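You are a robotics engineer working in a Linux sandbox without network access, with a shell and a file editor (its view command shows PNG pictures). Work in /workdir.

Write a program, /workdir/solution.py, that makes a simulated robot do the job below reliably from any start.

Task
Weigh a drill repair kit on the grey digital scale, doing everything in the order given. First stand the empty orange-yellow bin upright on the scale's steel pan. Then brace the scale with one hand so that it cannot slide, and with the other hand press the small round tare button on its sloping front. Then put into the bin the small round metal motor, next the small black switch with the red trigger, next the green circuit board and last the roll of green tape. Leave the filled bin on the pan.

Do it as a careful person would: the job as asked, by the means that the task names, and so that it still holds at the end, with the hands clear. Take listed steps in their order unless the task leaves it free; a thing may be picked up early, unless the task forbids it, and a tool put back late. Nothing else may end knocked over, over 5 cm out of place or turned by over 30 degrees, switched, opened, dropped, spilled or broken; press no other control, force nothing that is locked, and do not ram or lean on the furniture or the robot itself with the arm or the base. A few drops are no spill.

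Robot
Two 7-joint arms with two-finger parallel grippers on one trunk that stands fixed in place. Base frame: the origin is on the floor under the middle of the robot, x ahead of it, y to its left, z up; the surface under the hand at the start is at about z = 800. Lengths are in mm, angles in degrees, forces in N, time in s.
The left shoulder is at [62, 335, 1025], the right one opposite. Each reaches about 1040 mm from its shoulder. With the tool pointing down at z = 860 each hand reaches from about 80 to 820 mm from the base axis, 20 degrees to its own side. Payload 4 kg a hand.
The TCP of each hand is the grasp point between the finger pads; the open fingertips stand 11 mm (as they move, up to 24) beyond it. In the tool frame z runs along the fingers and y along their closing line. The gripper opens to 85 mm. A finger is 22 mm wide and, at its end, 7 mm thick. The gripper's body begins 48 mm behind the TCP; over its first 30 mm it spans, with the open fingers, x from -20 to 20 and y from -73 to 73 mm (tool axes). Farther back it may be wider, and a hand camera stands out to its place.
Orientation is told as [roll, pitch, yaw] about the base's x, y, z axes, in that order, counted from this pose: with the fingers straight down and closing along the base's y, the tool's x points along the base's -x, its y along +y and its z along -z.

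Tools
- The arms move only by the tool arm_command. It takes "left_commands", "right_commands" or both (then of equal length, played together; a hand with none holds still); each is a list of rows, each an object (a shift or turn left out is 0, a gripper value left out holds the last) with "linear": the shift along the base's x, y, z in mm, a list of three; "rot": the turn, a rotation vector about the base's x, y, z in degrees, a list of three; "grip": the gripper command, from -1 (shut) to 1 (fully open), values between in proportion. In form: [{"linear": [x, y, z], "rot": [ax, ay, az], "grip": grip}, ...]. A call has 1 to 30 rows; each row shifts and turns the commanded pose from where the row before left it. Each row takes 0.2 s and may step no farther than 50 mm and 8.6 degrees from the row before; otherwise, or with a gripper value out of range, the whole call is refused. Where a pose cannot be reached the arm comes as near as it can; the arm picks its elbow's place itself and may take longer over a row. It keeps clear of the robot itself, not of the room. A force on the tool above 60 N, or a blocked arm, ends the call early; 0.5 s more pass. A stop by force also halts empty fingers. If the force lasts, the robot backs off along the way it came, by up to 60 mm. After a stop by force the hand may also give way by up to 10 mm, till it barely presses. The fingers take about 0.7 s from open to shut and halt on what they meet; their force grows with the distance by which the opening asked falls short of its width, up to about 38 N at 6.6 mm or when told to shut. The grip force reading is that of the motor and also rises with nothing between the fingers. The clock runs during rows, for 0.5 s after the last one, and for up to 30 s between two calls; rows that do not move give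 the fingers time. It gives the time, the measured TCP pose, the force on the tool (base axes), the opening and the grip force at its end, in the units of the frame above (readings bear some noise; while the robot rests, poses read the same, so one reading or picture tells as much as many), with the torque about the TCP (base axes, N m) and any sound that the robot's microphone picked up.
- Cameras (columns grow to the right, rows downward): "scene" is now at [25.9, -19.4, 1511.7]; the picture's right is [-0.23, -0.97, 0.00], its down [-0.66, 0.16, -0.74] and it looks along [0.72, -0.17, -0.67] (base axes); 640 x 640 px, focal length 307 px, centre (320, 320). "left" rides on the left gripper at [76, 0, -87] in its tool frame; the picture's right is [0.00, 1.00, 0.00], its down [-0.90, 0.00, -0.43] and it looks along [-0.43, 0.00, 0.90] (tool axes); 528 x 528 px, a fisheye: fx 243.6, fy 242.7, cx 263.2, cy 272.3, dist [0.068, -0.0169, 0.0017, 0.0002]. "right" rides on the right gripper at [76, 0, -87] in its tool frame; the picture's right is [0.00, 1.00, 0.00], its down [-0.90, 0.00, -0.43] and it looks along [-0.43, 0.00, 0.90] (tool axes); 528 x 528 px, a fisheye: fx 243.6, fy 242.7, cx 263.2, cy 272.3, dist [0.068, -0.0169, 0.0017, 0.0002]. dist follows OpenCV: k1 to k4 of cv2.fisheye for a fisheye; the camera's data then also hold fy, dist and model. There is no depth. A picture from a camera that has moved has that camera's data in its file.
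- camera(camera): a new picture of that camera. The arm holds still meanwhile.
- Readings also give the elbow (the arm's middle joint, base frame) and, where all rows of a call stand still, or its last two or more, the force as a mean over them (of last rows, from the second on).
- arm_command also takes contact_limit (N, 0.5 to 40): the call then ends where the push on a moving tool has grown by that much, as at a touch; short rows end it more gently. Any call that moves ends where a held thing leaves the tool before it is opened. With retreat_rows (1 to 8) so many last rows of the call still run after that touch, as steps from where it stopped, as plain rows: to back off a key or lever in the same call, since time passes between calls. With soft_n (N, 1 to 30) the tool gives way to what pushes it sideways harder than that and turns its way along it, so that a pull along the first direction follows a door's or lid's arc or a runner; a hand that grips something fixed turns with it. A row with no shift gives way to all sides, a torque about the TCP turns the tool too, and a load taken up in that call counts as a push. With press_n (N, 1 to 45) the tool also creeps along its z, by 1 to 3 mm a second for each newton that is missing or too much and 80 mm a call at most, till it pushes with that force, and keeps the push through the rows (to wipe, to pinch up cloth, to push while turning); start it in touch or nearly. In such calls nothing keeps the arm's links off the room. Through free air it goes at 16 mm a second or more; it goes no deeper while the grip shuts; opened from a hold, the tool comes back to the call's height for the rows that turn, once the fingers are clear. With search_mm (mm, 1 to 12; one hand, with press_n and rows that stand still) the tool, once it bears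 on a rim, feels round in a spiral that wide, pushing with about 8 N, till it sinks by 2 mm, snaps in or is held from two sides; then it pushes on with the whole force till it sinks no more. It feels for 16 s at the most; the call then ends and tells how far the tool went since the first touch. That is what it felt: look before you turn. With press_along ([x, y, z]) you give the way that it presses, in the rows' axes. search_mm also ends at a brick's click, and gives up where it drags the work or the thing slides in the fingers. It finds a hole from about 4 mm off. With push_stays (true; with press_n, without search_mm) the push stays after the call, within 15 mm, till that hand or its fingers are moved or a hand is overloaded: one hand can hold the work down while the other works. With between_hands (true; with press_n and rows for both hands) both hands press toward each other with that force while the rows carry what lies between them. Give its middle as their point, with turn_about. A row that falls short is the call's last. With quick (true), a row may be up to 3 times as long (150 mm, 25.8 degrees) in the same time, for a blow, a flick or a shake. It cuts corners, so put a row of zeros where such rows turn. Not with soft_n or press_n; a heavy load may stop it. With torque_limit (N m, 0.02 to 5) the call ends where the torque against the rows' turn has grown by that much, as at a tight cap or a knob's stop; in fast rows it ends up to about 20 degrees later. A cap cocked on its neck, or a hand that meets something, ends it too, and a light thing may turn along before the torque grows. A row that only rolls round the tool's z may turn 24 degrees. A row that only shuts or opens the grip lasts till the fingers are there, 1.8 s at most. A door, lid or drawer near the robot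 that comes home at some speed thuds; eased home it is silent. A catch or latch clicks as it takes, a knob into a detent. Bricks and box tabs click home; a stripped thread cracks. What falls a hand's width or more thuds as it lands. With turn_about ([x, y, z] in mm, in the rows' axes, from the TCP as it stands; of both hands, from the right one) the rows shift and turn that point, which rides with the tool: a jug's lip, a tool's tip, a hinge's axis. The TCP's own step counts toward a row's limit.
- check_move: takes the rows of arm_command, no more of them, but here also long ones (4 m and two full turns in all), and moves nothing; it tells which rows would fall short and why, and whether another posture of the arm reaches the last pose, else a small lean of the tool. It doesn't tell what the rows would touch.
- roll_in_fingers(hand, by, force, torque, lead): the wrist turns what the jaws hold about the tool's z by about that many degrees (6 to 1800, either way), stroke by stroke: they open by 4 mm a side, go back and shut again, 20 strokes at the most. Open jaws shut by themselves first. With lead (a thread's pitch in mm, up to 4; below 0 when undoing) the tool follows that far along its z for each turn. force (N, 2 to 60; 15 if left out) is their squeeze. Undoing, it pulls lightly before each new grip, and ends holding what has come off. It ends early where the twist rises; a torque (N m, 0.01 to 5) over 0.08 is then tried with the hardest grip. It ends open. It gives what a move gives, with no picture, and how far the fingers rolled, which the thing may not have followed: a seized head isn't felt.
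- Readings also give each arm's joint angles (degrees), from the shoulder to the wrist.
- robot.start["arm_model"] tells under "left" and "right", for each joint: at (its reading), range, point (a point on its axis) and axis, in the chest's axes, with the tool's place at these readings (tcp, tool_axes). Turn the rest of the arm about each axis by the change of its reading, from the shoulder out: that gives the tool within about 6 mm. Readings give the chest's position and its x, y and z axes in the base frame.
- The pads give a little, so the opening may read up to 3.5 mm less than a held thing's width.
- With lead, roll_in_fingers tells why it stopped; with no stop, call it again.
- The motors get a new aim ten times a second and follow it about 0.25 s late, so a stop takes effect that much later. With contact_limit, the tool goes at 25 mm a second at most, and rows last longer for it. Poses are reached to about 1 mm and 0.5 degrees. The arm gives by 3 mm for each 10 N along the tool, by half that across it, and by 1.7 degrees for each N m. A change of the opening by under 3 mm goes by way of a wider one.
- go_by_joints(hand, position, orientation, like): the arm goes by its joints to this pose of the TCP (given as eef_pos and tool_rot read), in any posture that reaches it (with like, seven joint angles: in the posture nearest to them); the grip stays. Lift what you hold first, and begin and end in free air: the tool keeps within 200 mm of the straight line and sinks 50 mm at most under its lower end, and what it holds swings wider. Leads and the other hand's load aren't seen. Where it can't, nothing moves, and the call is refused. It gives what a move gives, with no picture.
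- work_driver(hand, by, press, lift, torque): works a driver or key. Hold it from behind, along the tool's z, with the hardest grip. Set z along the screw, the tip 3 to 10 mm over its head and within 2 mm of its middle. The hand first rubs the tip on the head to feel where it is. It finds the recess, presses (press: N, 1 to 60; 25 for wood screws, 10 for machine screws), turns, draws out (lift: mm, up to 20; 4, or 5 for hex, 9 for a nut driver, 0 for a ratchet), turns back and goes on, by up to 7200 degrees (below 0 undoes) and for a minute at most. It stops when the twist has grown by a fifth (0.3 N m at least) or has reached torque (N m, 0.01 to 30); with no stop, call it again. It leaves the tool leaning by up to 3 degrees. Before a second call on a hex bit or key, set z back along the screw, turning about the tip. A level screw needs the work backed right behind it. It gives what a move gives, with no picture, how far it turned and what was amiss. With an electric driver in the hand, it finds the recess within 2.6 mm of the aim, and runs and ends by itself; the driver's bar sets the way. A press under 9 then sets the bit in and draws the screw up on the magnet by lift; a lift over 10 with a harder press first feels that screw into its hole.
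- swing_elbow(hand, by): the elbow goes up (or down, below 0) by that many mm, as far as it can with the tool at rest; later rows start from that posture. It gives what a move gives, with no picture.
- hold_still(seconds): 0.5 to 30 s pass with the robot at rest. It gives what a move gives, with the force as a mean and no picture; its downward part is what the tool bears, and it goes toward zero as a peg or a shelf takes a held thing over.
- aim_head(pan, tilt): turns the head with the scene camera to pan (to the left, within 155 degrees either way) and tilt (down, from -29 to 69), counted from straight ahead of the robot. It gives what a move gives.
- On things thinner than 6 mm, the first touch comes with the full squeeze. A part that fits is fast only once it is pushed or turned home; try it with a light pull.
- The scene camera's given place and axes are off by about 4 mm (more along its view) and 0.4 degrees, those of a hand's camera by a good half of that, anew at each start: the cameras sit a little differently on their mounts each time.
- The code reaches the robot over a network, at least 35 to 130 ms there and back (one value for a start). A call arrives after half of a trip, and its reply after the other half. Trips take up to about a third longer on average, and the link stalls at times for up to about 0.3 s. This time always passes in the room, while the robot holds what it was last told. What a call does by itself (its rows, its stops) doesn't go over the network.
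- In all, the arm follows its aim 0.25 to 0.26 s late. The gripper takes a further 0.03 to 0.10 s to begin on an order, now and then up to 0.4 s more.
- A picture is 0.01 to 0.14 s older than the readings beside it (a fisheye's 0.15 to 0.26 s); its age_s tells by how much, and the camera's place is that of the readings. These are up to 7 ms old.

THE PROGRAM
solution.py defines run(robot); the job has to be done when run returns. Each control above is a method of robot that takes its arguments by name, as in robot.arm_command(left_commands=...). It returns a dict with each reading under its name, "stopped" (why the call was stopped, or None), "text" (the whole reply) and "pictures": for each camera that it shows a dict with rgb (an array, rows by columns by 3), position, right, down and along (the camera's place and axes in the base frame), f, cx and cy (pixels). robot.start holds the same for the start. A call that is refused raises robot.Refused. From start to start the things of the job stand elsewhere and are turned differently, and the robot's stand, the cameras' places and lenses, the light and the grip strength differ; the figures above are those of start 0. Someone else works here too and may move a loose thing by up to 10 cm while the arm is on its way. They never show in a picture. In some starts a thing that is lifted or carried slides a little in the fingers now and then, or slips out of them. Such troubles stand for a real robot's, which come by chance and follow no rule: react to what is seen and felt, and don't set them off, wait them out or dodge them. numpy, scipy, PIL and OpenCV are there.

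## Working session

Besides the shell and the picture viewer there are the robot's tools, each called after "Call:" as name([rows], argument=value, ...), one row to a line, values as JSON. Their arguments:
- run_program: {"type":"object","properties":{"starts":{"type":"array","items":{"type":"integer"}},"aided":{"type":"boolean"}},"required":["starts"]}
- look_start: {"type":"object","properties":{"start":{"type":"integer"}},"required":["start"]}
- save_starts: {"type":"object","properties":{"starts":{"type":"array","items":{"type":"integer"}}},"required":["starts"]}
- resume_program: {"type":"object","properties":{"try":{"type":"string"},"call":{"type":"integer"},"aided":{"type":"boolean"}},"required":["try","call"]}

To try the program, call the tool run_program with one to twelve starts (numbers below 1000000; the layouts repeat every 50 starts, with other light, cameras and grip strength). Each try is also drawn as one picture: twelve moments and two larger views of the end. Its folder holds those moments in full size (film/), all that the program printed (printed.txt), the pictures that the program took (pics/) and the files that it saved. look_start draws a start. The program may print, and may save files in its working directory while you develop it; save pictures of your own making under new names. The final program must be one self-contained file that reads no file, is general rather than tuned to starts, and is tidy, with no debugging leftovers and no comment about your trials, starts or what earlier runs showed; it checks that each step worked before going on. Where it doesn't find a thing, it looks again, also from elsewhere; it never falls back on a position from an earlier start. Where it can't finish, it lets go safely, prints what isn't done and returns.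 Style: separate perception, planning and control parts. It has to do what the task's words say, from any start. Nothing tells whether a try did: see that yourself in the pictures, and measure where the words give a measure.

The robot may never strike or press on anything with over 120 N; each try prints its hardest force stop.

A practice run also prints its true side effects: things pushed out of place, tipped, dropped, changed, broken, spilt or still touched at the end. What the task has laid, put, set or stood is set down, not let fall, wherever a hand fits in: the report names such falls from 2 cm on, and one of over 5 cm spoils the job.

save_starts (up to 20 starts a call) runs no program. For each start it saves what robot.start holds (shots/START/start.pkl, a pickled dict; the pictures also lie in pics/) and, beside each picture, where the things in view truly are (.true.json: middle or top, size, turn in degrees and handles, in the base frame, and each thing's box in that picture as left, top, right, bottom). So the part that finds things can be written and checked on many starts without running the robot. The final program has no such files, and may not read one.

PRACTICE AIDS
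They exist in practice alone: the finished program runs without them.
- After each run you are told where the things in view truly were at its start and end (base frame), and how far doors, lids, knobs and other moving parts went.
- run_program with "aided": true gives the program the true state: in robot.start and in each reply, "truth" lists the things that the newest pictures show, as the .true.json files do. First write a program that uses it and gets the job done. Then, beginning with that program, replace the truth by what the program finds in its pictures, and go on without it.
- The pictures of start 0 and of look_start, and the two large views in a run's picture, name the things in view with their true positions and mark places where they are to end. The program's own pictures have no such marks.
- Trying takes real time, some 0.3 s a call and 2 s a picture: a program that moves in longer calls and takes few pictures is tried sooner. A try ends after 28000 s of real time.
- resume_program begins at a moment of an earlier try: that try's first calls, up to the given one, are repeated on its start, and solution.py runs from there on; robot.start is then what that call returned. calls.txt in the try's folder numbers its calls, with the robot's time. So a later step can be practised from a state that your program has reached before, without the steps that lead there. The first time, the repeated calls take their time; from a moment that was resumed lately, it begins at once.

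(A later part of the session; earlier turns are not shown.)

```bash
cd /workdir && cat dev/p1_see.py
```

```text
# =====================================================================================
# Perception: each thing is drawn as the camera would see it and compared with the picture
# =====================================================================================

# Rough colours of the materials, which only serve to draw the edges that are expected between them.
COLOURS = {"bench": (110, 110, 110), "orange": (240, 150, 30), "green": (50, 150, 70), "red": (210, 40, 40),
           "gold": (210, 180, 110), "dark": (35, 35, 35), "plate": (170, 170, 170), "fins": (170, 170, 170),
           "hole": (50, 50, 50), "metal": (190, 190, 190), "steel": (70, 70, 70), "iron": (60, 60, 60),
           "paint": (170, 170, 170), "shade": (150, 150, 150), "pan": (250, 250, 250)}
MATERIALS = list(COLOURS)
TELLING = {"orange", "green", "red", "gold"}

# Scores of a match: enough for a thing with telling colours, for one without, for the scale, and beyond doubt.
FOUND, GREY_FOUND, SCALE_FOUND, SURE = 0.42, 0.52, 0.38, 0.58


def ramp(value, start, end):
    return np.clip((value - start) / (end - start), 0.0, 1.0).astype(np.float32)


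def blurred(image, sigma):
    return cv2.GaussianBlur(image, (0, 0), sigma)


class Picture:
    """One picture with its camera, and the pixels of it that neither the lens's rim nor the robot hides."""

    def __init__(self, data, robot_balls):
        self.rgb, self.eye = np.ascontiguousarray(data["rgb"], np.uint8), np.array(data["position"], float)
        self.axes = np.array([data["right"], data["down"], data["along"]], float)
        self.focal, self.centre = np.array([data["f"], data.get("fy", data["f"])]), np.array([data["cx"], data["cy"]])
        self.dist = data.get("dist")
        self.clear = np.full(self.rgb.shape[:2], 255, np.uint8)
        if self.dist is not None:
            rows, columns = np.indices(self.clear.shape)
            self.clear[np.hypot(columns - self.centre[0], rows - self.centre[1]) > 1.13 * self.focal[0]] = 0
        self.hide(robot_balls)

    def hide(self, balls):
        """Marks what lies behind these balls as unseen."""
        ranges = np.linalg.norm(balls[:, :3] - self.eye, axis=1)
        ahead = (balls[:, :3] - self.eye) @ self.axes[2] > 0.3 * ranges
        for pixel, radius in zip(self.project(balls[ahead, :3]), (self.focal[0] * (balls[:, 3] + 1.5) / ranges)[ahead]):
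            cv2.circle(self.clear, pixel.round().astype(int).tolist(), int(radius + 1), 0, -1)
        self.clear = cv2.morphologyEx(self.clear, cv2.MORPH_OPEN, np.ones((11, 11), np.uint8))

    def project(self, points):
        seen = (points - self.eye) @ self.axes.T
        off_axis = np.hypot(seen[..., 0], seen[..., 1]) + 1e-9
        angle = np.arctan2(off_axis, seen[..., 2])
        if self.dist is None:
            spread = np.tan(np.minimum(angle, 1.5))
        else:
            spread = angle * np.polyval([*self.dist[::-1], 1.0], angle ** 2)
        return seen[..., :2] * (spread / off_axis)[..., None] * self.focal + self.centre

    def cast(self, points, height):
        """Where the lines of sight through the points meet a level plane."""
        sight = np.asarray(points) - self.eye
        return self.eye + sight * (height - self.eye[2]) / np.minimum(sight[..., 2:], -1.0)

    def faces(self, point):
        """Whether a point lies well within the camera's field and is looked down on."""
        sight = unit(point - self.eye)
        return sight @ self.axes[2] > 0.45 and sight[2] < -0.4

    def pixel_size(self, point):
        return np.linalg.norm(point - self.eye) / self.focal[0]

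    def from_above(self, middle, half, grain):
        """The picture laid flat on the level plane through `middle` (rows along x), and how far each cell is seen."""
        steps = grain * np.arange(-int(half / grain), int(half / grain) + 1)
        points = middle + np.stack(np.broadcast_arrays(steps[:, None], steps, 0.0), axis=-1)
        pixels = self.project(points).astype(np.float32)
        coarser = grain / self.pixel_size(middle)
        rgb = cv2.remap(blurred(self.rgb, 0.4 * coarser) if coarser > 1.3 else self.rgb, pixels, None, cv2.INTER_LINEAR)
        return rgb.astype(np.float32), cv2.remap(self.clear, pixels, None, cv2.INTER_NEAREST).astype(np.float32) / 255

    def bench_colour(self, middle, half):
        """The usual grey around a place, which gives the picture's brightness and colour cast there."""
        rgb, seen = self.from_above(middle, half, half / 30)
        greys = rgb[(seen > 0) & (np.ptp(rgb, axis=2) < 0.4 * rgb.max(axis=2))]
        if len(greys) < 50:
            return np.full(3, 110.0, np.float32)
        order = np.argsort(greys.sum(axis=1))
        return greys[order[len(order) // 2:3 * len(order) // 4]].mean(axis=0)


def edge_field(rgb, softness):
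    """Edges as two maps, the cosine and sine of twice their direction, and their steepness."""
    shades = blurred(np.log(rgb + 40.0), softness)
    dx, dy = (cv2.Sobel(shades, cv2.CV_32F, *order, scale=softness / 8) for order in ((1, 0), (0, 1)))
    xx, yy, xy = (dx * dx).mean(axis=2), (dy * dy).mean(axis=2), (dx * dy).mean(axis=2)
    power = xx + yy
    return np.dstack([xx - yy, 2 * xy]) / (0.5 * power + blurred(power, 2.5 * softness) + 0.012 ** 2)[..., None], np.sqrt(power)


def material_maps(rgb, bench, steepness, softness):
    """For each material, how much each cell looks like it, from 0 to 1."""
    red, green, blue = np.moveaxis(rgb * (bench.mean() / bench) ** 0.7, 2, 0)
    light, floor = (red + green + blue) / (3 * bench.mean()), 0.25 * bench.mean()
    maps = {"green": ramp((green - np.maximum(red, blue)) / (green + floor), 0.03, 0.15),
            "red": ramp((red - green - 2 * np.maximum(green - blue, 0)) / (red + floor), 0.1, 0.3),
            "gold": ramp((np.minimum(red, green) - blue) / (red + floor), 0.06, 0.18) * ramp(red / (green + 1), 0.75, 0.95)}
    warmth = (np.minimum(red, 2 * green) - blue) / (red + floor) * (1 + ramp(rgb[..., 1], 170, 230))
    maps["orange"] = ramp(warmth, 0.25, 0.45) * (1 - maps["red"]) * ramp(red / (green + 1), 0.85, 0.95)
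    grey = 1 - np.maximum.reduce([maps["green"], maps["red"], maps["orange"]])
    busy = ramp(blurred(steepness, 2.5 * softness), 0.012, 0.04)
    unlike_bench = np.maximum(busy, ramp(np.abs(np.log(light + 0.01)), 0.15, 0.5))
    maps.update(dark=grey * ramp(light, 0.9, 0.6), plate=grey * ramp(light, 0.5, 0.9), fins=grey * unlike_bench,
                hole=1 - maps["green"], metal=grey * unlike_bench, steel=unlike_bench,
                iron=grey * ramp(rgb.mean(axis=2) / (blurred(rgb.mean(axis=2), 4 * softness + 2) + 1), 1.15, 0.85))
    maps["bench"] = np.maximum(grey * ramp(light, 0.35, 0.6) * ramp(steepness, 0.06, 0.02), maps["orange"])
    return maps


def draw(picture, thing, half, grain, middle):
    """The thing as it would look in the flat view about `middle`: a map of materials and one of colours."""
    count = int(half / grain)
    labels = np.zeros((2 * count + 1, 2 * count + 1), np.uint8)
    colours = np.full(labels.shape + (3,), COLOURS["bench"], np.uint8)
    for block in thing.shape.looks:
        cells = (picture.cast(thing.to_base(np.vstack(block.rings())), middle[2]) - middle)[:, 1::-1] / grain + count
        cells = np.clip(16 * cells, -1e6, 1e6).round().astype(np.int32)
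        faces = [(cells, block.side)] + ([] if block.form == "roller" else [(cells[len(cells) // 2:], block.top)])
        for corners, material in faces:
            hull = cv2.convexHull(corners)
            cv2.fillConvexPoly(labels, hull, MATERIALS.index(material), cv2.LINE_8, 4)
            cv2.fillConvexPoly(colours, hull, COLOURS[material], cv2.LINE_8, 4)
    return labels, colours.astype(np.float32)


def match(picture, guess, reach, turns, grain, bench):
    """The best fit of a shape within `reach` of a guess, turned from it by one of `turns`, with its score."""
    shape = guess.shape
    middle = guess.at + shape.face * UP
    outline = picture.cast(guess.to_base(np.vstack([ring for block in shape.looks for ring in block.rings()])), middle[2])
    softness = max(0.8, 0.6 * picture.pixel_size(middle) / grain)
    margin = int(2 * softness + 5 / grain) + 1
    half = min(np.linalg.norm(outline - middle, axis=1).max(), 330.0) + (margin + 2) * grain
    count = int(reach / grain)
    rgb, seen = picture.from_above(middle, (int(half / grain) + count + 0.5) * grain, grain)
    edges, steepness = edge_field(rgb, softness)
    maps = material_maps(rgb, bench, steepness, softness)
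    if shape is BIN:
        maps["bench"] = 1 - maps["orange"]
        edges = edge_field(np.dstack([200 * maps["orange"]] * 3), softness)[0] / 2 + edges / 2
    elif shape is SCALE:
        maps, seen = {}, seen * (blurred(maps["orange"], 2) < 0.1)
    seen = cv2.erode(seen, np.ones((3, 3), np.uint8))

    def mean_over(weights, values, doubt):
        total = float(weights.sum())
        return (cv2.matchTemplate(*values, cv2.TM_CCORR) + 0.1 * total * doubt) / (
            cv2.matchTemplate(seen, weights, cv2.TM_CCORR) + 0.1 * total)

    best = None
    for turn in turns:
        labels, colours = draw(picture, Thing(shape, guess.at, guess.yaw + turn), half, grain, middle)
        lines = edge_field(colours, softness)[0]
        terms = {"edges": mean_over(np.linalg.norm(lines, axis=2), (edges * seen[..., None], lines), 0.0)}
        body = (labels > 0).astype(np.uint8)
        around = cv2.dilate(body, np.ones((2 * margin + 1,) * 2, np.uint8)) - cv2.dilate(body, np.ones((3, 3), np.uint8))
        for index in np.unique(labels):
            if MATERIALS[index] in maps:
                region = ((labels == index) if index else around).astype(np.float32)
                terms[MATERIALS[index]] = mean_over(region, (maps[MATERIALS[index]] * seen, region), 0.2)
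        logs = [np.log(np.maximum(term, 0.02)) for term in terms.values()]
        score = np.exp((logs[0] + np.mean(logs[1:] or logs, axis=0)) / 2)
        cell = np.unravel_index(score.argmax(), score.shape)
        if best is None or score[cell] > best.score:
            best = Thing(shape, guess.at + [*grain * (np.array(cell) - count), 0.0], guess.yaw + turn, float(score[cell]))
            best.terms = {k: round(float(v[cell]), 2) for k, v in terms.items()}
    return best


def fit(picture, guess, reach, bench, swing=180.0):
    """Matches a shape near a guess, turned by up to `swing` either way: coarsely and, if that is promising, finely."""
    size = size_of(guess.shape)
    fine = max(size / 90, 0.6 * picture.pixel_size(guess.at), 0.8)
    coarse = max(fine, size / 30, min(size / 12, 2.5))
    swing = min(swing, guess.shape.period / 2)
    step = min(np.degrees(2.8 * coarse / size), swing)
    turns = np.linspace(-swing, swing, 2 * int(np.ceil(swing / step)) + 1) if swing else [0.0]
    found = match(picture, guess, reach, turns, coarse, bench)
    for grain, share in ((coarse, 0.33), (fine, 0.11)):
        if found.score > 0.25:
            found = match(picture, found, 3.5 * grain, np.unique(step * share * np.arange(-2, 3)), grain, bench)
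    return found


def telling_colours(shape):
    return TELLING & {block.top for block in shape.looks}


def coloured_places(picture, shape, middle, radius, bench):
    """Guesses within `radius` of a point on a level surface: where the shape's colours meet, the best first."""
    size, colours = size_of(shape), telling_colours(shape)
    grain = max(3.0, size / 12)
    rgb, seen = picture.from_above(middle + 0.7 * shape.face * UP, radius + size, grain)
    maps = material_maps(rgb, bench, np.zeros_like(seen), 1.0)
    presence = np.prod([blurred(maps[name] * seen, 0.5 * size / grain) for name in colours], axis=0) ** (1 / len(colours))
    if shape is not BIN:
        presence -= blurred(presence, size / grain)
    peaks = np.argwhere((presence == cv2.dilate(presence, np.ones((9, 9), np.uint8))) & (presence > 0.01))
    shifts = grain * (peaks[np.argsort(-presence[tuple(peaks.T)])] - len(presence) // 2)
    return [Thing(shape, middle + [*shift, 0.0], 0.0) for shift in shifts if np.hypot(*shift) < radius]


def outlined_places(picture, shape, middle, radius, bench):
    """Guesses for a shape without a telling colour: its best match in each tile of the surface, the best first."""
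    reach = max(0.14 * (picture.eye[2] - middle[2] - shape.face), 20.0)
    steps = 2 * reach * np.arange(-np.ceil(radius / reach / 2), np.ceil(radius / reach / 2) + 1)
    turns = [0.0] if shape.period <= 90 else np.arange(0.0, shape.period, 30.0)
    tiles = [middle + [x, y, 0.0] for x, y in itertools.product(steps, steps) if np.hypot(x, y) < radius + reach / 2]
    found = [match(picture, Thing(shape, tile, 0.0), reach + 3, turns, max(2.5, picture.pixel_size(tile)), bench)
             for tile in tiles if picture.faces(tile)]
    return sorted(found, key=lambda thing: -thing.score)


def covers(thing, point, margin=0.0):
    """Whether a point lies over or under a thing, give or take a margin."""
    return any(beside(np.asarray(point)[None], prism)[0][0] < margin for prism in thing.prisms())


def may_rest(picture, guess, scale, others):
    """Whether a thing could be seen resting at this place: on the pan or on the bench, and not on other things."""
    if any(covers(thing, guess.at, 6.0) for thing in others if thing.on_bench() == guess.on_bench()):
        return False
    if not guess.on_bench():
        return bool(np.all(np.abs(scale.to_own(guess.at)[:2]) < PAN_HALF + 40))
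    sight = [picture.cast(guess.at + 15 * UP, TABLE + height) for height in (15, 50, PAN_HEIGHT)]
    return not (any(covers(scale, point) for point in sight) or scale.to_own(guess.at)[0] > 330)


def best_of(things):
    """The best of the matches that are good enough, or None."""
    return max((thing for thing in things if thing and thing.score > (FOUND if telling_colours(thing.shape) else GREY_FOUND)),
               key=lambda thing: thing.score, default=None)


def find(picture, shapes, middle, radius, scale, others):
    """The thing within `radius` of a point on a level surface, resting in one of these shapes; or None."""
    bench, found = picture.bench_colour(middle, max(radius, 200.0)), []
    for shape in shapes:
        guesses = (coloured_places if telling_colours(shape) else outlined_places)(picture, shape, middle, radius, bench)
        for guess in [guess for guess in guesses if may_rest(picture, guess, scale, others)][:4]:
            seen = fit(picture, guess, 0.8 * size_of(shape) + 8, bench)
            if may_rest(picture, seen, scale, others):
                found.append(seen)
                if seen.score > SURE:
                    return seen
    return best_of(found)


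def find_in_place(picture, before):
    """The best match of a thing close to where it was."""
    seen = fit(picture, before, 18.0, picture.bench_colour(before.at, 200.0), 45.0 if is_round(before.shape) else 20.0)
    return turned_least(seen, before)


def find_again(picture, before, shapes, scale, others):
    """A thing that was seen before: at its place, or else not far from it; or None."""
    seen = find_in_place(picture, before)
    if seen.score < SURE:
        seen = best_of([seen, find(picture, shapes, before.at, 140.0, scale, others)])
    return seen and turned_least(seen, before)


def turned_least(seen, before):
    """Of the turns in which a thing looks the same, the one nearest to what it had before."""
    if seen.shape is not before.shape:
        return seen
    period = seen.shape.period
    turn = 0.0 if is_round(seen.shape) else (seen.yaw - before.yaw + period / 2) % period - period / 2
    return Thing(seen.shape, seen.at, before.yaw + turn, seen.score)


def distance_between(one, another):
    """How far a thing's outline has moved between two sightings."""
    if one.shape is not another.shape:
        return np.inf
    return np.linalg.norm(one.at - another.at) + np.radians(abs(wrap(one.yaw - another.yaw))) * size_of(one.shape) / 2


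def stands_still(picture, thing):
    """Whether a thing is still at its place, as far as a view of a part of it tells."""
    seen = find_in_place(picture, thing)
    return seen.score > 0.3 and distance_between(thing, seen) < 12


def find_newcomer(picture, bin_, contents):
    """The middle of a patch on the bin's floor that is neither bin nor part of its known contents; or None."""
    grain, middle = 2.0, bin_.at + 12 * UP
    rgb, seen = picture.from_above(middle, 124.0, grain)
    strange = seen * (1 - material_maps(rgb, picture.bench_colour(bin_.at, 200.0), np.zeros_like(seen), 1.0)["orange"]) > 0.5
    cells = middle + grain * np.dstack([*np.indices(seen.shape) - len(seen) // 2, np.zeros_like(seen)])
    for height in (middle[2], bin_.at[2] + BIN_HEIGHT):
        strange &= np.all(np.abs(bin_.to_own(picture.cast(cells, height))[..., :2]) < BIN_HALF - 6, axis=-1)
    for thing in contents:
        known = draw(picture, thing, 124.0, grain, middle)[0]
        strange &= cv2.dilate(known, np.ones((7, 7), np.uint8)) == 0
    strange = cv2.morphologyEx(strange.astype(np.uint8), cv2.MORPH_OPEN, np.ones((5, 5), np.uint8))
    _, patches, sizes, _ = cv2.connectedComponentsWithStats(strange)
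    areas = grain ** 2 * sizes[1:, cv2.CC_STAT_AREA]
    return cells[patches == 1 + areas.argmax()].mean(axis=0) - 9 * UP if areas.max(initial=0) > 450 else None


def lit_digits(picture):
    """Patches of bright, greenish writing on a dark ground, each as its pixels; the clearest first."""
    rgb = picture.rgb.astype(np.float32)
    ground = cv2.morphologyEx(rgb[..., 1], cv2.MORPH_OPEN, np.ones((7, 7), np.uint8))
    greenish = blurred(rgb[..., 1] - (rgb[..., 0] + rgb[..., 2]) / 2, 1.5)
    lit = ((rgb[..., 1] > 1.8 * ground + 45) & (greenish > 5) & (picture.clear > 0)).astype(np.uint8)
    count, patches = cv2.connectedComponents(cv2.dilate(lit, np.ones((3, 7), np.uint8)))
    patches = [np.argwhere((patches == i) & (lit > 0)) for i in range(1, count)]
    return [patch[:, ::-1] for patch in sorted(patches, key=lambda patch: -greenish[tuple(patch.T)].sum()) if len(patch) > 8]


def find_scale(picture):
    """The scale, sought under each lit display that the head camera's picture shows; or None."""
    displays = []
    for patch in lit_digits(picture):
        sight = [*(patch.mean(axis=0) - picture.centre) / picture.focal, 1.0] @ picture.axes
        display = picture.cast(picture.eye + 100 * sight, TABLE + DIGITS[2])
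        displays += [display] if 550 < np.hypot(*display[:2]) < 1400 else []
    found = []
    for display, yaw in itertools.product(displays[:3], range(-60, 61, 20)):
        guess = Thing(SCALE, display - turned(DIGITS, yaw), yaw)
        found.append(match(picture, guess, 60.0, (-7, 0, 7), 7.0, picture.bench_colour(guess.at, 300.0)))
    return find_scale_again(picture, max(found, key=lambda thing: thing.score), 20.0) if found else None


def find_scale_again(picture, before, reach):
    seen = fit(picture, before, reach, picture.bench_colour(before.at, 300.0), 5.0 + reach / 8)
    return seen if seen.score > SCALE_FOUND else None


def find_button(picture, scale):
    """How far the tare button is from where the scale's pose puts it; or None."""
    guess = Thing(KEY, scale.to_base([*BUTTON[:2], 0.0]), scale.yaw)
    seen = fit(picture, guess, 22.0, picture.bench_colour(guess.at, 200.0), 0.0)
    return seen.at - guess.at if seen.score > GREY_FOUND else None


def display_width(picture, scale):
    """The width of the writing on the scale's display, or None if it is not seen."""
    ends = picture.project(scale.to_base(DIGITS + np.outer([1, -1], [0.0, 50.0, 0.0])))
    along = ends[1] - ends[0]
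    lit = [patch for patch in lit_digits(picture) if np.linalg.norm(patch.mean(axis=0) - ends.mean(axis=0)) < 0.5 * np.linalg.norm(along)]
    return 100.0 * np.ptp(np.vstack(lit) @ along) / (along @ along) if lit else None
```

```bash
cd /workdir && cat dev/p2_plan.py dev/p3_control.py
```

```text
# =====================================================================================
# Planning: reach, clearance, grips, places and paths
# =====================================================================================

BARRED = 1e4
TILTS = (0, 10, 20, 27, 34, 41, 48, 55, -10, -20)
HOVER = 75.0
RELEASE_PLAY = 10.0
RELAY_GAIN = 16.0

# A way to hold a thing: the grip, the hand's heading in the thing's frame, its tilt and the opening to arrive with.
Hold = namedtuple("Hold", "hand grip turn tilt opening cost")


def home(hand):
    """Where a hand waits: out of the scene camera's view of the bench and looking down on it."""
    return ToolPose(np.array([330.0, 370.0 * SIDE[hand], 1200.0]), -15.0 * SIDE[hand], 15.0)


def other(hand):
    return HANDS[1 - HANDS.index(hand)]


def raised(pose, by):
    return pose._replace(at=pose.at + by * UP)


def above(value, limit):
    return np.maximum(value - limit, 0.0)


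def posture(hand, pose):
    """Joint angles with the elbow up, and the places of elbow and wrist."""
    axes = tool_axes(pose.heading, pose.tilt)
    wrist = pose.at - HAND_LENGTH * axes[..., 2]
    arm = wrist - shoulder(hand)
    span = np.clip(np.linalg.norm(arm, axis=-1, keepdims=True), UPPER_ARM - FOREARM + 1, UPPER_ARM + FOREARM - 0.1)
    hinge = unit(np.cross(UP, arm))
    along = (UPPER_ARM ** 2 - FOREARM ** 2 + span ** 2) / (2 * span)
    upper = unit(arm) * along + np.cross(unit(arm), hinge) * np.sqrt(UPPER_ARM ** 2 - along ** 2)
    fore, fingers = unit(arm - upper), axes[..., 2]
    bend = unit(np.cross(fore, fingers))

    def angle(start, end, about):
        return np.degrees(np.arctan2(np.sum(np.cross(start, end) * about, -1), np.sum(start * end, -1)))

    side = SIDE[hand]
    joints = [-side * np.degrees(np.arctan2(arm[..., 1], arm[..., 0])), angle(UP, unit(upper), hinge),
              0.0 * span[..., 0], angle(unit(upper), fore, hinge), side * angle(hinge, bend, fore),
              angle(fore, fingers, bend), side * angle(bend, -axes[..., 1], fingers)]
    return np.stack(joints, axis=-1), shoulder(hand) + upper, wrist


def strain(hand, pose):
    """How awkward a pose is; BARRED where the arm cannot reach it, swings out beside the bench or meets the other."""
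    joints, _, wrist = posture(hand, pose)
    span = np.linalg.norm(wrist - shoulder(hand), axis=-1)
    twist, bend, roll = np.abs(joints[..., 4]), joints[..., 5], np.abs(joints[..., 6])
    outward = SIDE[hand] * wrist[..., 1] - np.maximum(SIDE[hand] * pose.at[..., 1], 335.0)
    apart = np.linalg.norm((wrist - home(other(hand)).at)[..., :2], axis=-1)
    cost = ((above(span, 700) / 18) ** 2 + (above(300, span) / 30) ** 2 + (above(twist, 50) / 30) ** 2
            + (above(30, bend) / 12) ** 2 + (above(bend, 100) / 8) ** 2 + (above(roll, 90) / 45) ** 2
            + (above(outward, 40) / 40) ** 2 + (above(np.abs(joints[..., 0]), 40) / 15) ** 2 + (above(260, apart) / 20) ** 2)
    barred = (span > 731) | (span < 256) | (twist > 125) | (bend > 113) | (roll > 166) | (outward > 110) | (apart < 180)
    return cost + BARRED * barred


def strain_with_hover(hand, pose):
    return np.maximum(strain(hand, pose), strain(hand, raised(pose, HOVER)))


def placed(balls, pose):
    """Balls of the tool frame in the base frame, for one pose or an array of them."""
    axes = tool_axes(pose.heading, pose.tilt)
    centres = np.asarray(pose.at)[..., None, :] + balls[:, :3] @ np.swapaxes(axes, -1, -2)
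    return np.concatenate([centres, np.broadcast_to(balls[:, 3:], centres.shape[:-1] + (1,))], axis=-1)


def beside(balls, prism):
    """How far the balls' centres are from a prism's outline (below 0 inside it), and its top's height next to them."""
    x, y, yaw, half_x, half_y, radius, rise, top = (prism[..., i, None] for i in range(8))
    dx, dy, cos, sin = balls[..., 0] - x, balls[..., 1] - y, np.cos(np.radians(yaw)), np.sin(np.radians(yaw))
    along = dx * cos + dy * sin
    u, v = np.abs(along) - (half_x - radius), np.abs(dy * cos - dx * sin) - (half_y - radius)
    flat = np.sqrt(np.maximum(u, 0) ** 2 + np.maximum(v, 0) ** 2) + np.minimum(np.maximum(u, v), 0) - radius
    return flat, (top + rise * np.clip(along - half_x, -2 * half_x, 0) if np.any(rise) else top)


def gap(balls, prism):
    """Least distance between a set of balls and a prism, which is taken to reach down to the floor."""
    flat, top = beside(balls, prism)
    over = balls[..., 2] - top
    distance = np.sqrt(np.maximum(flat, 0) ** 2 + np.maximum(over, 0) ** 2) + np.minimum(np.maximum(flat, over), 0)
    return np.min(distance - balls[..., 3], axis=-1)


def least_gap(balls, prisms):
    """Least distance from each set of balls to any of the prisms; beyond 30 mm it is not told apart."""
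    flat = balls.reshape(-1, balls.shape[-2], 4)
    low, high = flat.min(axis=0), flat.max(axis=0)
    sweep = np.column_stack([(low + high)[:, :2] / 2, low[:, 2], low[:, 3]])
    spread = np.linalg.norm((high - low)[:, :2], axis=1) / 2
    least = np.full(balls.shape[:-2], 30.0)
    for prism in prisms:
        away, top = beside(sweep, prism)[0] - spread, prism[7]
        near = np.maximum(away, sweep[:, 2] - top) - sweep[:, 3] < 30
        if near.any():
            least = np.minimum(least, gap(balls[..., near, :], prism))
    return least


def crowding(clearance):
    """Cost of passing something with so little room."""
    return (above(12.0, clearance) / 4) ** 2 + 10 * above(1.0, clearance)


def footprint(shape):
    """The foot of a shape as balls without radius, in its own frame."""
    bulk = shape.bulk[0]
    ring, middle = bulk.rings()[0], np.array([bulk.x, bulk.y, 0.0])
    if bulk.form != "drum":
        ring = np.vstack([np.linspace(a, b, 6, endpoint=False) for a, b in zip(ring, np.roll(ring, 1, 0))])
    points = np.vstack([ring, (ring[::3] + middle) / 2, middle])
    return np.column_stack([points, np.zeros(len(points))])


def grip_pose(grip, turn, tilt, at, yaw):
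    """The tool's pose that holds a thing standing at `at`, turned by `yaw`."""
    lean = np.radians(tilt)[..., None]
    tip_height = grip.tips + 11.0 * np.abs(np.sin(lean))
    ahead = np.maximum(grip.z - tip_height, 0) * np.tan(lean) - tip_reach(grip.width) * np.sin(lean)
    own = [grip.x, grip.y, 0.0] + (tip_height + tip_reach(grip.width) * np.cos(lean)) * UP + ahead * level(turn)
    return ToolPose(at + turned(own, yaw), np.add(yaw, turn), tilt)


def holding(hold, thing):
    return grip_pose(hold.grip, hold.turn, hold.tilt, thing.at, thing.yaw)


def load_balls(hold, shape):
    """The foot of a held thing as balls in the tool frame."""
    pose, foot = grip_pose(hold.grip, hold.turn, hold.tilt, np.zeros(3), 0.0), footprint(shape)
    return np.column_stack([(foot[:, :3] - pose.at) @ tool_axes(pose.heading, pose.tilt), foot[:, 3]])


def back_of_bench(scale, things):
    """Prisms for what stands tall: the scale's mast, and whatever lies behind the things and beside the scale."""
    depth = max([20.0] + [scale.to_own(thing.to_base(footprint(thing.shape)[:, :3]))[:, 0].max() + 25
                          for thing in things if thing.on_bench()])
    return scale.prisms(MAST + [Block(depth + 200, -730, 200, 500, 0, 320), Block(400, 0, 200, 900, 0, 900)])


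def plan_scale_view(scale):
    """A hand and its pose for a close look at the scale."""
    views = [(hand, ToolPose(scale.to_base([-back, 0.0, 260.0]), scale.yaw + turn, 35.0), back / 200 + abs(turn) / 30)
             for hand in HANDS for back in (200.0, 260.0, 320.0) for turn in (-30.0, 0.0, 30.0)]
    return min(views, key=lambda view: strain(*view[:2]) + view[2])[:2]


def plan_bin_view(hand, bin_, heading, tilt):
    """A pose, much like the given one, from which the hand's camera sees the bin beyond the fingers."""
    views = [ToolPose(bin_.at + 145 * UP + (nearer - 50 - 1.8 * tilt) * level(heading + turn), heading + turn, tilt)
             for nearer in (0.0, -30.0, 30.0, -60.0, 60.0, 100.0) for turn in (0.0, -25.0, 25.0)]
    return min(views, key=lambda view: above(strain(hand, view), 4.0))


def possible_holds(thing, obstacles):
    """The ways to pick a thing up; of the turns about a round thing only the best is kept."""
    holds = []
    for grip in thing.shape.grips:
        around = obstacles
        if thing.shape is BIN:
            across = bin_walls(BIN_HEIGHT - 6, BIN_WALL)
            around = np.vstack([obstacles, thing.prisms(across[:2] if grip.heading == 0 else across[2:])])
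        turns = np.arange(0.0, 360.0, 15.0) if grip.heading is None else np.array([0.0, 180.0]) + grip.heading
        turn, tilt = np.meshgrid(turns, TILTS)
        pose = grip_pose(grip, turn, tilt, thing.at, thing.yaw)
        openings = [min(grip.width + play, FULL_OPENING) for play in (24.0, 13.0)]
        room = np.array([1.5 * i + crowding(least_gap(placed(hand_balls(opening), pose), around))
                         for i, opening in enumerate(openings)])
        shallow = (grip.tips - thing.shape.grips[0].tips) / 3
        for hand in HANDS:
            cost = room.min(axis=0) + strain_with_hover(hand, pose) + (tilt / 22) ** 2 + (tilt < 0) + shallow
            usable = cost < BARRED
            if grip.heading is None:
                usable &= np.arange(len(turns)) == cost.argmin(axis=1)[:, None]
            holds += [Hold(hand, grip, turn[i], tilt[i], openings[room.argmin(axis=0)[i]], cost[i])
                      for i in zip(*np.nonzero(usable))]
    return sorted(holds, key=lambda hold: hold.cost)


def pan_margin(scale, at, yaw):
    """How far the corners of the bin, at one place or at many, stay inside the pan's edge."""
    corners = np.asarray(at)[..., None, :] + turned(BIN.bulk[0].rings()[0], np.asarray(yaw)[..., None])
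    return (PAN_HALF - np.abs(scale.to_own(corners)[..., :2])).min(axis=(-1, -2))


def pan_places(scale):
    """Places for the bin wholly on the pan, each with the cost of filling it there."""
    yaws = np.concatenate([np.arange(-25.0, 26.0, 5.0) + 90, [-4.0, 0.0, 4.0]])
    x, y, yaw = (a.ravel() for a in np.meshgrid([0.0, -12.0, -24.0], [-24.0, -12.0, 0.0, 12.0, 24.0], yaws))
    at, yaw = scale.to_base(np.column_stack([x, y, np.full(len(x), PAN_HEIGHT)])), yaw + scale.yaw
    margin = pan_margin(scale, at, yaw)
    filling = np.min([strain_with_hover(hand, ToolPose(at + 30 * UP + 15 * level(yaw + way), yaw + way, tilt))
                      + (tilt / 15) ** 2 for hand in HANDS for way in (-90, 90) for tilt in range(0, 50, 4)], axis=0)
    cost = filling + (np.hypot(x, y) / 25) ** 2 + (above(20.0, margin) / 6) ** 2
    keep = margin > 6
    return np.tile(at[keep], (2, 1)), np.concatenate([yaw[keep], yaw[keep] + 180]), np.tile(cost[keep], 2)


def plan_bin(bin_, holds, scale):
    """The hold and the place on the pan that suit each other best, or None. A bin on the pan is turned little."""
    at, yaw, place_cost = pan_places(scale)
    if not bin_.on_bench():
        place_cost = place_cost + (wrap(yaw - bin_.yaw) / 15) ** 2
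    best, best_cost = None, BARRED
    for hold in holds:
        if hold.cost + place_cost.min() > best_cost:
            break
        off_middle = abs(hold.grip.x if hold.grip.heading == 0 else hold.grip.y)
        pose = grip_pose(hold.grip, hold.turn, hold.tilt, at, yaw)
        cost = hold.cost + (off_middle / 25) ** 2 + place_cost + strain_with_hover(hold.hand, pose)
        if cost.min() < best_cost:
            cost = cost + crowding(least_gap(placed(hand_balls(30.0), pose), scale.prisms(MAST)) - 10)
            i = cost.argmin()
            if cost[i] < best_cost:
                best, best_cost = (hold, Thing(BIN, at[i], yaw[i])), cost[i]
    return best


def bin_reach(holds, bin_):
    """Headings of the hand over the bin, and the cost of each hold with each of them."""
    headings = bin_.yaw + np.arange(0.0, 360.0, 22.5)
    askew = 1.5 * (np.arange(len(headings)) % 4 != 0)
    return headings, np.reshape([hold.cost + askew + strain_with_hover(hold.hand, grip_pose(
        hold.grip, hold.turn, hold.tilt, bin_.at, headings - hold.turn)) for hold in holds], (-1, len(headings)))


def plan_relay(part, holds, bin_, scale, obstacles):
    """For a part that no hold takes to the bin well: a hold and a better place on the bench; or None."""
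    best, best_cost = None, bin_reach(holds, bin_)[1].min(initial=BARRED) - RELAY_GAIN
    start, front = np.array([*part.at[:2], TABLE]), scale.to_base([-290.0, 0.0, 0.0])
    for share, turn in itertools.product((0.0, 0.25, 0.5, 0.75, 1.0), np.arange(0.0, 360.0, 30.0)):
        place = Thing(part.shape, start + share * (front - start), part.yaw + turn)
        for hold in holds[:40:3]:
            cost = hold.cost + share + strain_with_hover(hold.hand, holding(hold, place))
            if cost < best_cost:
                balls = np.vstack([hand_balls(hold.opening), load_balls(hold, part.shape)])
                cost += crowding(least_gap(placed(balls, holding(hold, place)), obstacles) - 8)
                if cost < best_cost:
                    cost += bin_reach(possible_holds(place, obstacles), bin_)[1].min(initial=BARRED)
                    if cost < best_cost:
                        best, best_cost = (hold, place), cost
                    break
    return best


class Spots:
    """The ways to set one part down in the bin, with the room that the part and the hand then take."""

    def __init__(self, shape, holds, bin_, obstacles):
        bulk = shape.bulk[0]
        spare = BIN_HALF - BIN_WALL - min(bulk.half_x, bulk.half_y) - 2
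        x, y = np.meshgrid(*(np.linspace(-half, half, int(half / 2.8) + 1) for half in spare))
        grid = bin_.to_base(np.column_stack([x.ravel(), y.ravel(), np.full(x.size, BIN_WALL)]))
        ways, costs = [], []
        for hold, yaw in self.promising(holds, bin_):
            at = grid - turned([bulk.x, bulk.y, 0.0], yaw)
            pose = grip_pose(hold.grip, hold.turn, hold.tilt, at, yaw)
            balls = np.vstack([hand_balls(hold.grip.width + RELEASE_PLAY), load_balls(hold, shape)])
            clearance = least_gap(placed(balls, pose).astype(np.float32), obstacles.astype(np.float32))
            ways.append((hold, balls, at, yaw))
            costs.append(hold.cost + strain_with_hover(hold.hand, pose) + crowding(clearance))
        self.choices, self.cost, room = [], [], []
        costs = np.reshape(costs, (len(ways), len(grid)))
        for place, ranking in enumerate(np.argsort(costs, axis=0)[:3].T):
            for way in ranking[costs[ranking, place] < min(costs.min(initial=BARRED) + 20, BARRED)]:
                hold, balls, at, yaw = ways[way]
                self.choices.append((hold, Thing(shape, at[place], yaw)))
                self.cost.append(costs[way, place])
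                room.append(placed(balls, holding(*self.choices[-1])))
        self.cost, self.room = np.array(self.cost), np.array(room, np.float32)
        self.bodies = np.array([thing.prisms()[0] for _, thing in self.choices], np.float32)

    @staticmethod
    def promising(holds, bin_):
        """Pairs of a hold and the part's turn in the bin: for each heading of the hand, the best few."""
        headings, costs = bin_reach(holds, bin_)
        rank = np.argsort(np.argsort(costs, axis=0), axis=0)
        order = np.argsort((costs + 0.8 * rank).ravel())[:30]
        return [(holds[i], headings[j] - holds[i].turn) for i, j in zip(*np.unravel_index(order, costs.shape))
                if costs[i, j] < BARRED]


def plan_packing(spots, bin_):
    """One choice for each part, in their order, so that each hand clears the parts laid before."""
    known = {}

    def clash(part, rival, choice):
        if (part, rival, choice) not in known:
            clearance = (gap(spots[part].room, spots[rival].bodies[choice]) if rival < part
                         else gap(spots[rival].room[choice], spots[part].bodies))
            known[part, rival, choice] = crowding(clearance)
        return known[part, rival, choice]

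    corners = bin_.to_base(BIN.bulk[0].rings()[0] * 0.6)[:, :2]
    parts, best, best_cost = range(len(spots)), None, np.inf
    for seeds in itertools.permutations(corners, len(spots)):
        chosen = [int(np.argmin(s.cost + np.linalg.norm(s.bodies[:, :2] - seed, axis=1))) for s, seed in zip(spots, seeds)]
        for _, part in itertools.product(range(5), parts):
            chosen[part] = int(np.argmin(spots[part].cost + sum(clash(part, r, chosen[r]) for r in parts if r != part)))
        cost = sum(spots[p].cost[chosen[p]] + sum(clash(p, r, chosen[r])[chosen[p]] for r in range(p)) for p in parts)
        if cost < best_cost:
            best, best_cost = chosen, cost
    return [s.choices[i] for s, i in zip(spots, best)]


def touch_pose(point, direction, heading, tilt):
    """The pose in which the shut fingertips, coming along `direction`, meet a surface at `point`."""
    axes = tool_axes(heading, tilt)
    lean = direction @ axes
    corner = np.clip(lean[:2] / 0.35, -1, 1) * [9.0, 5.5]
    depth = np.abs(lean[:2]) @ ([11.0, 7.0] - np.abs(corner))
    return ToolPose(point - axes @ [*corner, tip_reach(0.0)] - depth * direction, heading, tilt)


def arm_balls(hand, pose):
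    """The shut hand and the forearm as balls in the base frame."""
    _, elbow, wrist = posture(hand, pose)
    forearm = np.column_stack([np.linspace(wrist, elbow, 6), np.full(6, 50.0)])
    return np.vstack([placed(hand_balls(0.0), pose), forearm])


def plan_tare(scale, obstacles):
    """The bracing hand with its pose on the housing, and the other hand's pose on the button; or None."""
    axis = turned(BUTTON_AXIS, scale.yaw)

    def options(hand, points, wanted, weight):
        found = []
        for point, turn, tilt in itertools.product(points, range(-60, 61, 10), range(0, 64, 7)):
            pose = touch_pose(scale.to_base(point), axis, scale.yaw + turn, tilt)
            fingers = tool_axes(pose.heading, tilt)[:, 2]
            if fingers @ axis > np.cos(np.radians(42)):
                cost = (strain_with_hover(hand, pose) + weight * (1 - fingers @ wanted) + (turn / 40) ** 2
                        + crowding(least_gap(placed(hand_balls(0.0), pose), obstacles) - 6))
                found.append((cost, pose))
        return [option for option in sorted(found, key=lambda option: option[0])[:30] if option[0] < BARRED]

    best, best_cost = None, BARRED
    for hand in HANDS:
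        rests = [slope_point(-172.0, y) for y in ((75.0, 110.0) if hand == "left" else (-125.0,))]
        presses = [(cost, pose, arm_balls(other(hand), pose)) for cost, pose in options(other(hand), [BUTTON], axis, 40)]
        for brace_cost, brace in options(hand, rests, -UP, 8):
            balls = arm_balls(hand, brace)[:, None]
            for press_cost, press, others in presses:
                if brace_cost + press_cost < best_cost:
                    apart = np.linalg.norm(balls[..., :3] - others[:, :3], axis=-1) - balls[..., 3] - others[:, 3]
                    cost = brace_cost + press_cost + (above(60.0, apart.min()) / 12) ** 2
                    if cost < best_cost:
                        best, best_cost = (hand, brace, press), cost
    return best


def plan_path(hand, start, goal, balls, low, tall):
    """Poses from start to goal: the wrist swings about the shoulder, over what is low and short of what is tall."""
    ends = []
    for pose in (start, goal):
        arm = posture(hand, pose)[2] - shoulder(hand)
        swing = np.degrees(np.arctan2(arm[1], arm[0]))
        ends.append([swing, np.hypot(*arm[:2]), wrap(pose.heading - swing), pose.tilt, pose.at[2]])
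    share = np.linspace(0.0, 1.0, 41)
    swing, radius, turn, tilt, height = (np.array(ends[0]) + share[:, None] * np.subtract(ends[1], ends[0])).T
    paths = []
    for pull_in in (0.0, 60.0, 120.0, 200.0):
        reach = radius - np.minimum(pull_in * np.sin(np.pi * share), above(radius, 260.0))
        at = shoulder(hand) + reach[:, None] * level(swing) + HAND_LENGTH * tool_axes(swing + turn, tilt)[..., 2]
        at[:, 2] = height
        room = placed(balls, ToolPose(at, swing + turn, tilt))
        floor = np.full(room.shape[:2], TABLE)
        for prism in low:
            flat, top = beside(room, prism)
            floor = np.where(flat - room[..., 3] < 22, np.maximum(floor, top), floor)
        needed = height + (floor + 26 - room[..., 2] + room[..., 3]).max(axis=1)
        travelled = np.concatenate([[0.0], np.cumsum(np.linalg.norm(np.diff(at[:, :2], axis=0), axis=1))])
        needed = (needed - 1.2 * above(np.abs(travelled[:, None] - travelled), 12.0)).max(axis=1)
        needed = np.maximum(needed, height)
        at[:, 2] = np.minimum(np.maximum.accumulate(needed), np.maximum.accumulate(needed[::-1])[::-1])
        clearance = least_gap(placed(balls, ToolPose(at, swing + turn, tilt)), tall)
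        paths.append((min(clearance.min(), 25.0, clearance[0] - 3, clearance[-1] - 3), -pull_in, at))
    at = max(paths, key=lambda path: path[:2])[2]
    return [ToolPose(*pose) for pose in zip(at, swing + turn, tilt)] + [goal]


# =====================================================================================
# Control: moves, guarded moves, grips and pushes
# =====================================================================================

FINGERS_DOWN = np.diag([-1.0, 1.0, -1.0])
ROWS_PER_CALL = 30


class Arms:
    """Both arms, with their newest readings."""

    def __init__(self, robot):
        self.robot, self.reading, self.clicks = robot, robot.start, 0

    def read(self, hand, name):
        return np.array(self.reading[f"{hand}_{name}"], float)

    def axes(self, hand):
        return Rotation.from_euler("xyz", self.read(hand, "tool_rot"), degrees=True).as_matrix() @ FINGERS_DOWN

    def pose(self, hand):
        x, y, z = self.axes(hand).T
        return ToolPose(self.read(hand, "eef_pos"), np.degrees(np.arctan2(y[0], -y[1])), np.degrees(np.arctan2(x[2], -z[2])))

    def opening(self, hand):
        return float(self.read(hand, "opening"))

    def balls(self):
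        """The room that the hands and forearms take, as balls in the base frame."""
        balls = []
        for hand in HANDS:
            pose = self.pose(hand)
            forearm = np.linspace(posture(hand, pose)[2], self.read(hand, "elbow"), 8)
            balls += [placed(hand_balls(self.opening(hand)), pose), np.column_stack([forearm, np.full(8, 48.0)])]
        return np.vstack(balls)

    def is_at(self, hand, pose, within=6.0):
        askew = Rotation.from_matrix(tool_axes(pose.heading, pose.tilt) @ self.axes(hand).T).magnitude()
        return np.linalg.norm(self.read(hand, "eef_pos") - pose.at) < within and np.degrees(askew) < within / 2

    def command(self, hand, rows, **options):
        """Plays the rows; tells whether they ran to their end."""
        for first in range(0, len(rows), ROWS_PER_CALL):
            self.reading = self.robot.arm_command(**{f"{hand}_commands": rows[first:first + ROWS_PER_CALL]}, **options)
            self.clicks += "heard: click" in self.reading["text"]
            if self.reading["stopped"]:
                return False
        return True

    def rows(self, hand, poses, step):
        """Rows through the poses, of `step` mm at most, that ease in and out."""
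        places = np.array([self.read(hand, "eef_pos")] + [pose.at for pose in poses])
        turns = Rotation.from_matrix([self.axes(hand)] + [tool_axes(pose.heading, pose.tilt) for pose in poses])
        effort = np.maximum(np.linalg.norm(np.diff(places, axis=0), axis=1) / step,
                            np.degrees((turns[1:] * turns[:-1].inv()).magnitude()) / min(8.0, step / 4.5))
        effort = np.concatenate([[0.0], np.cumsum(effort + 1e-6)])
        full = int(np.ceil(effort[-1]))
        shares = np.cumsum([0.0, 0.5] + [1.0] * (full - 1) + [0.5]) / full
        marks = np.minimum(shares * effort[-1], effort[-1])
        shifts = np.diff(np.column_stack([np.interp(marks, effort, places[:, i]) for i in range(3)]), axis=0)
        turns = Slerp(effort, turns)(marks)
        return [{"linear": shift.tolist(), "rot": turn.tolist()}
                for shift, turn in zip(shifts, (turns[1:] * turns[:-1].inv()).as_rotvec(degrees=True))]

    def follow(self, hand, poses, step=40.0):
        """Goes through the poses in free air; tells whether the hand got there."""
        return self.command(hand, self.rows(hand, poses, step)) and self.is_at(hand, poses[-1])

    def feel_toward(self, hand, place, force):
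        """Goes straight toward a place, slowly; tells whether it met something on the way."""
        way = place - self.read(hand, "eef_pos")
        count = int(np.ceil(np.linalg.norm(way) / 3.5))
        return not self.command(hand, [{"linear": (way / count).tolist()}] * count, contact_limit=force)

    def shift(self, hand, way, step=20.0):
        count = int(np.ceil(np.linalg.norm(way) / step))
        self.command(hand, [{"linear": (way / count).tolist()}] * count)

    def push(self, hand, direction, force, seconds, keep=False):
        """Pushes along a direction, from a touch, and gives the force felt; with `keep` the push stays on."""
        self.command(hand, [{}] * int(seconds / 0.2), press_n=force, press_along=direction.tolist(), push_stays=keep)
        return self.force_along(hand, direction)

    def force_along(self, hand, direction):
        return -float(self.read(hand, "ft_force") @ direction)

    def set_opening(self, hand, opening):
        self.command(hand, [{"grip": float(np.clip(2 * opening / FULL_OPENING - 1, -1, 1))}])

    def grips(self, hand, width):
        """Whether the shut fingers have something of about this width between them."""
        return abs(self.opening(hand) - width) < min(7.0, 0.65 * width)

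    def wait(self, seconds):
        self.reading = self.robot.hold_still(seconds=seconds)

    def picture(self, camera):
        return Picture(self.robot.camera(camera=camera)["pictures"][camera], self.balls())

    def aim_head(self, pan, tilt):
        self.reading = self.robot.aim_head(pan=float(pan), tilt=float(tilt))

    def go_by_joints(self, hand, pose):
        """Goes to a pose in free air and ends with the elbow up; tells whether the arm could."""
        turn = Rotation.from_matrix(tool_axes(pose.heading, pose.tilt) @ FINGERS_DOWN).as_euler("xyz", degrees=True)
        try:
            self.reading = self.robot.go_by_joints(hand=hand, position=pose.at.tolist(), orientation=turn.tolist(),
                                                   like=posture(hand, pose)[0].tolist())
        except self.robot.Refused:
            return False
        return self.is_at(hand, pose)

    def elbow_sag(self, hand):
        return posture(hand, self.pose(hand))[1][2] - self.read(hand, "elbow")[2]

    def raise_elbow(self, hand):
        """Brings back an elbow that has drifted sideways."""
        if self.elbow_sag(hand) > 45:
            self.reading = self.robot.swing_elbow(hand=hand, by=float(self.elbow_sag(hand)))
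```

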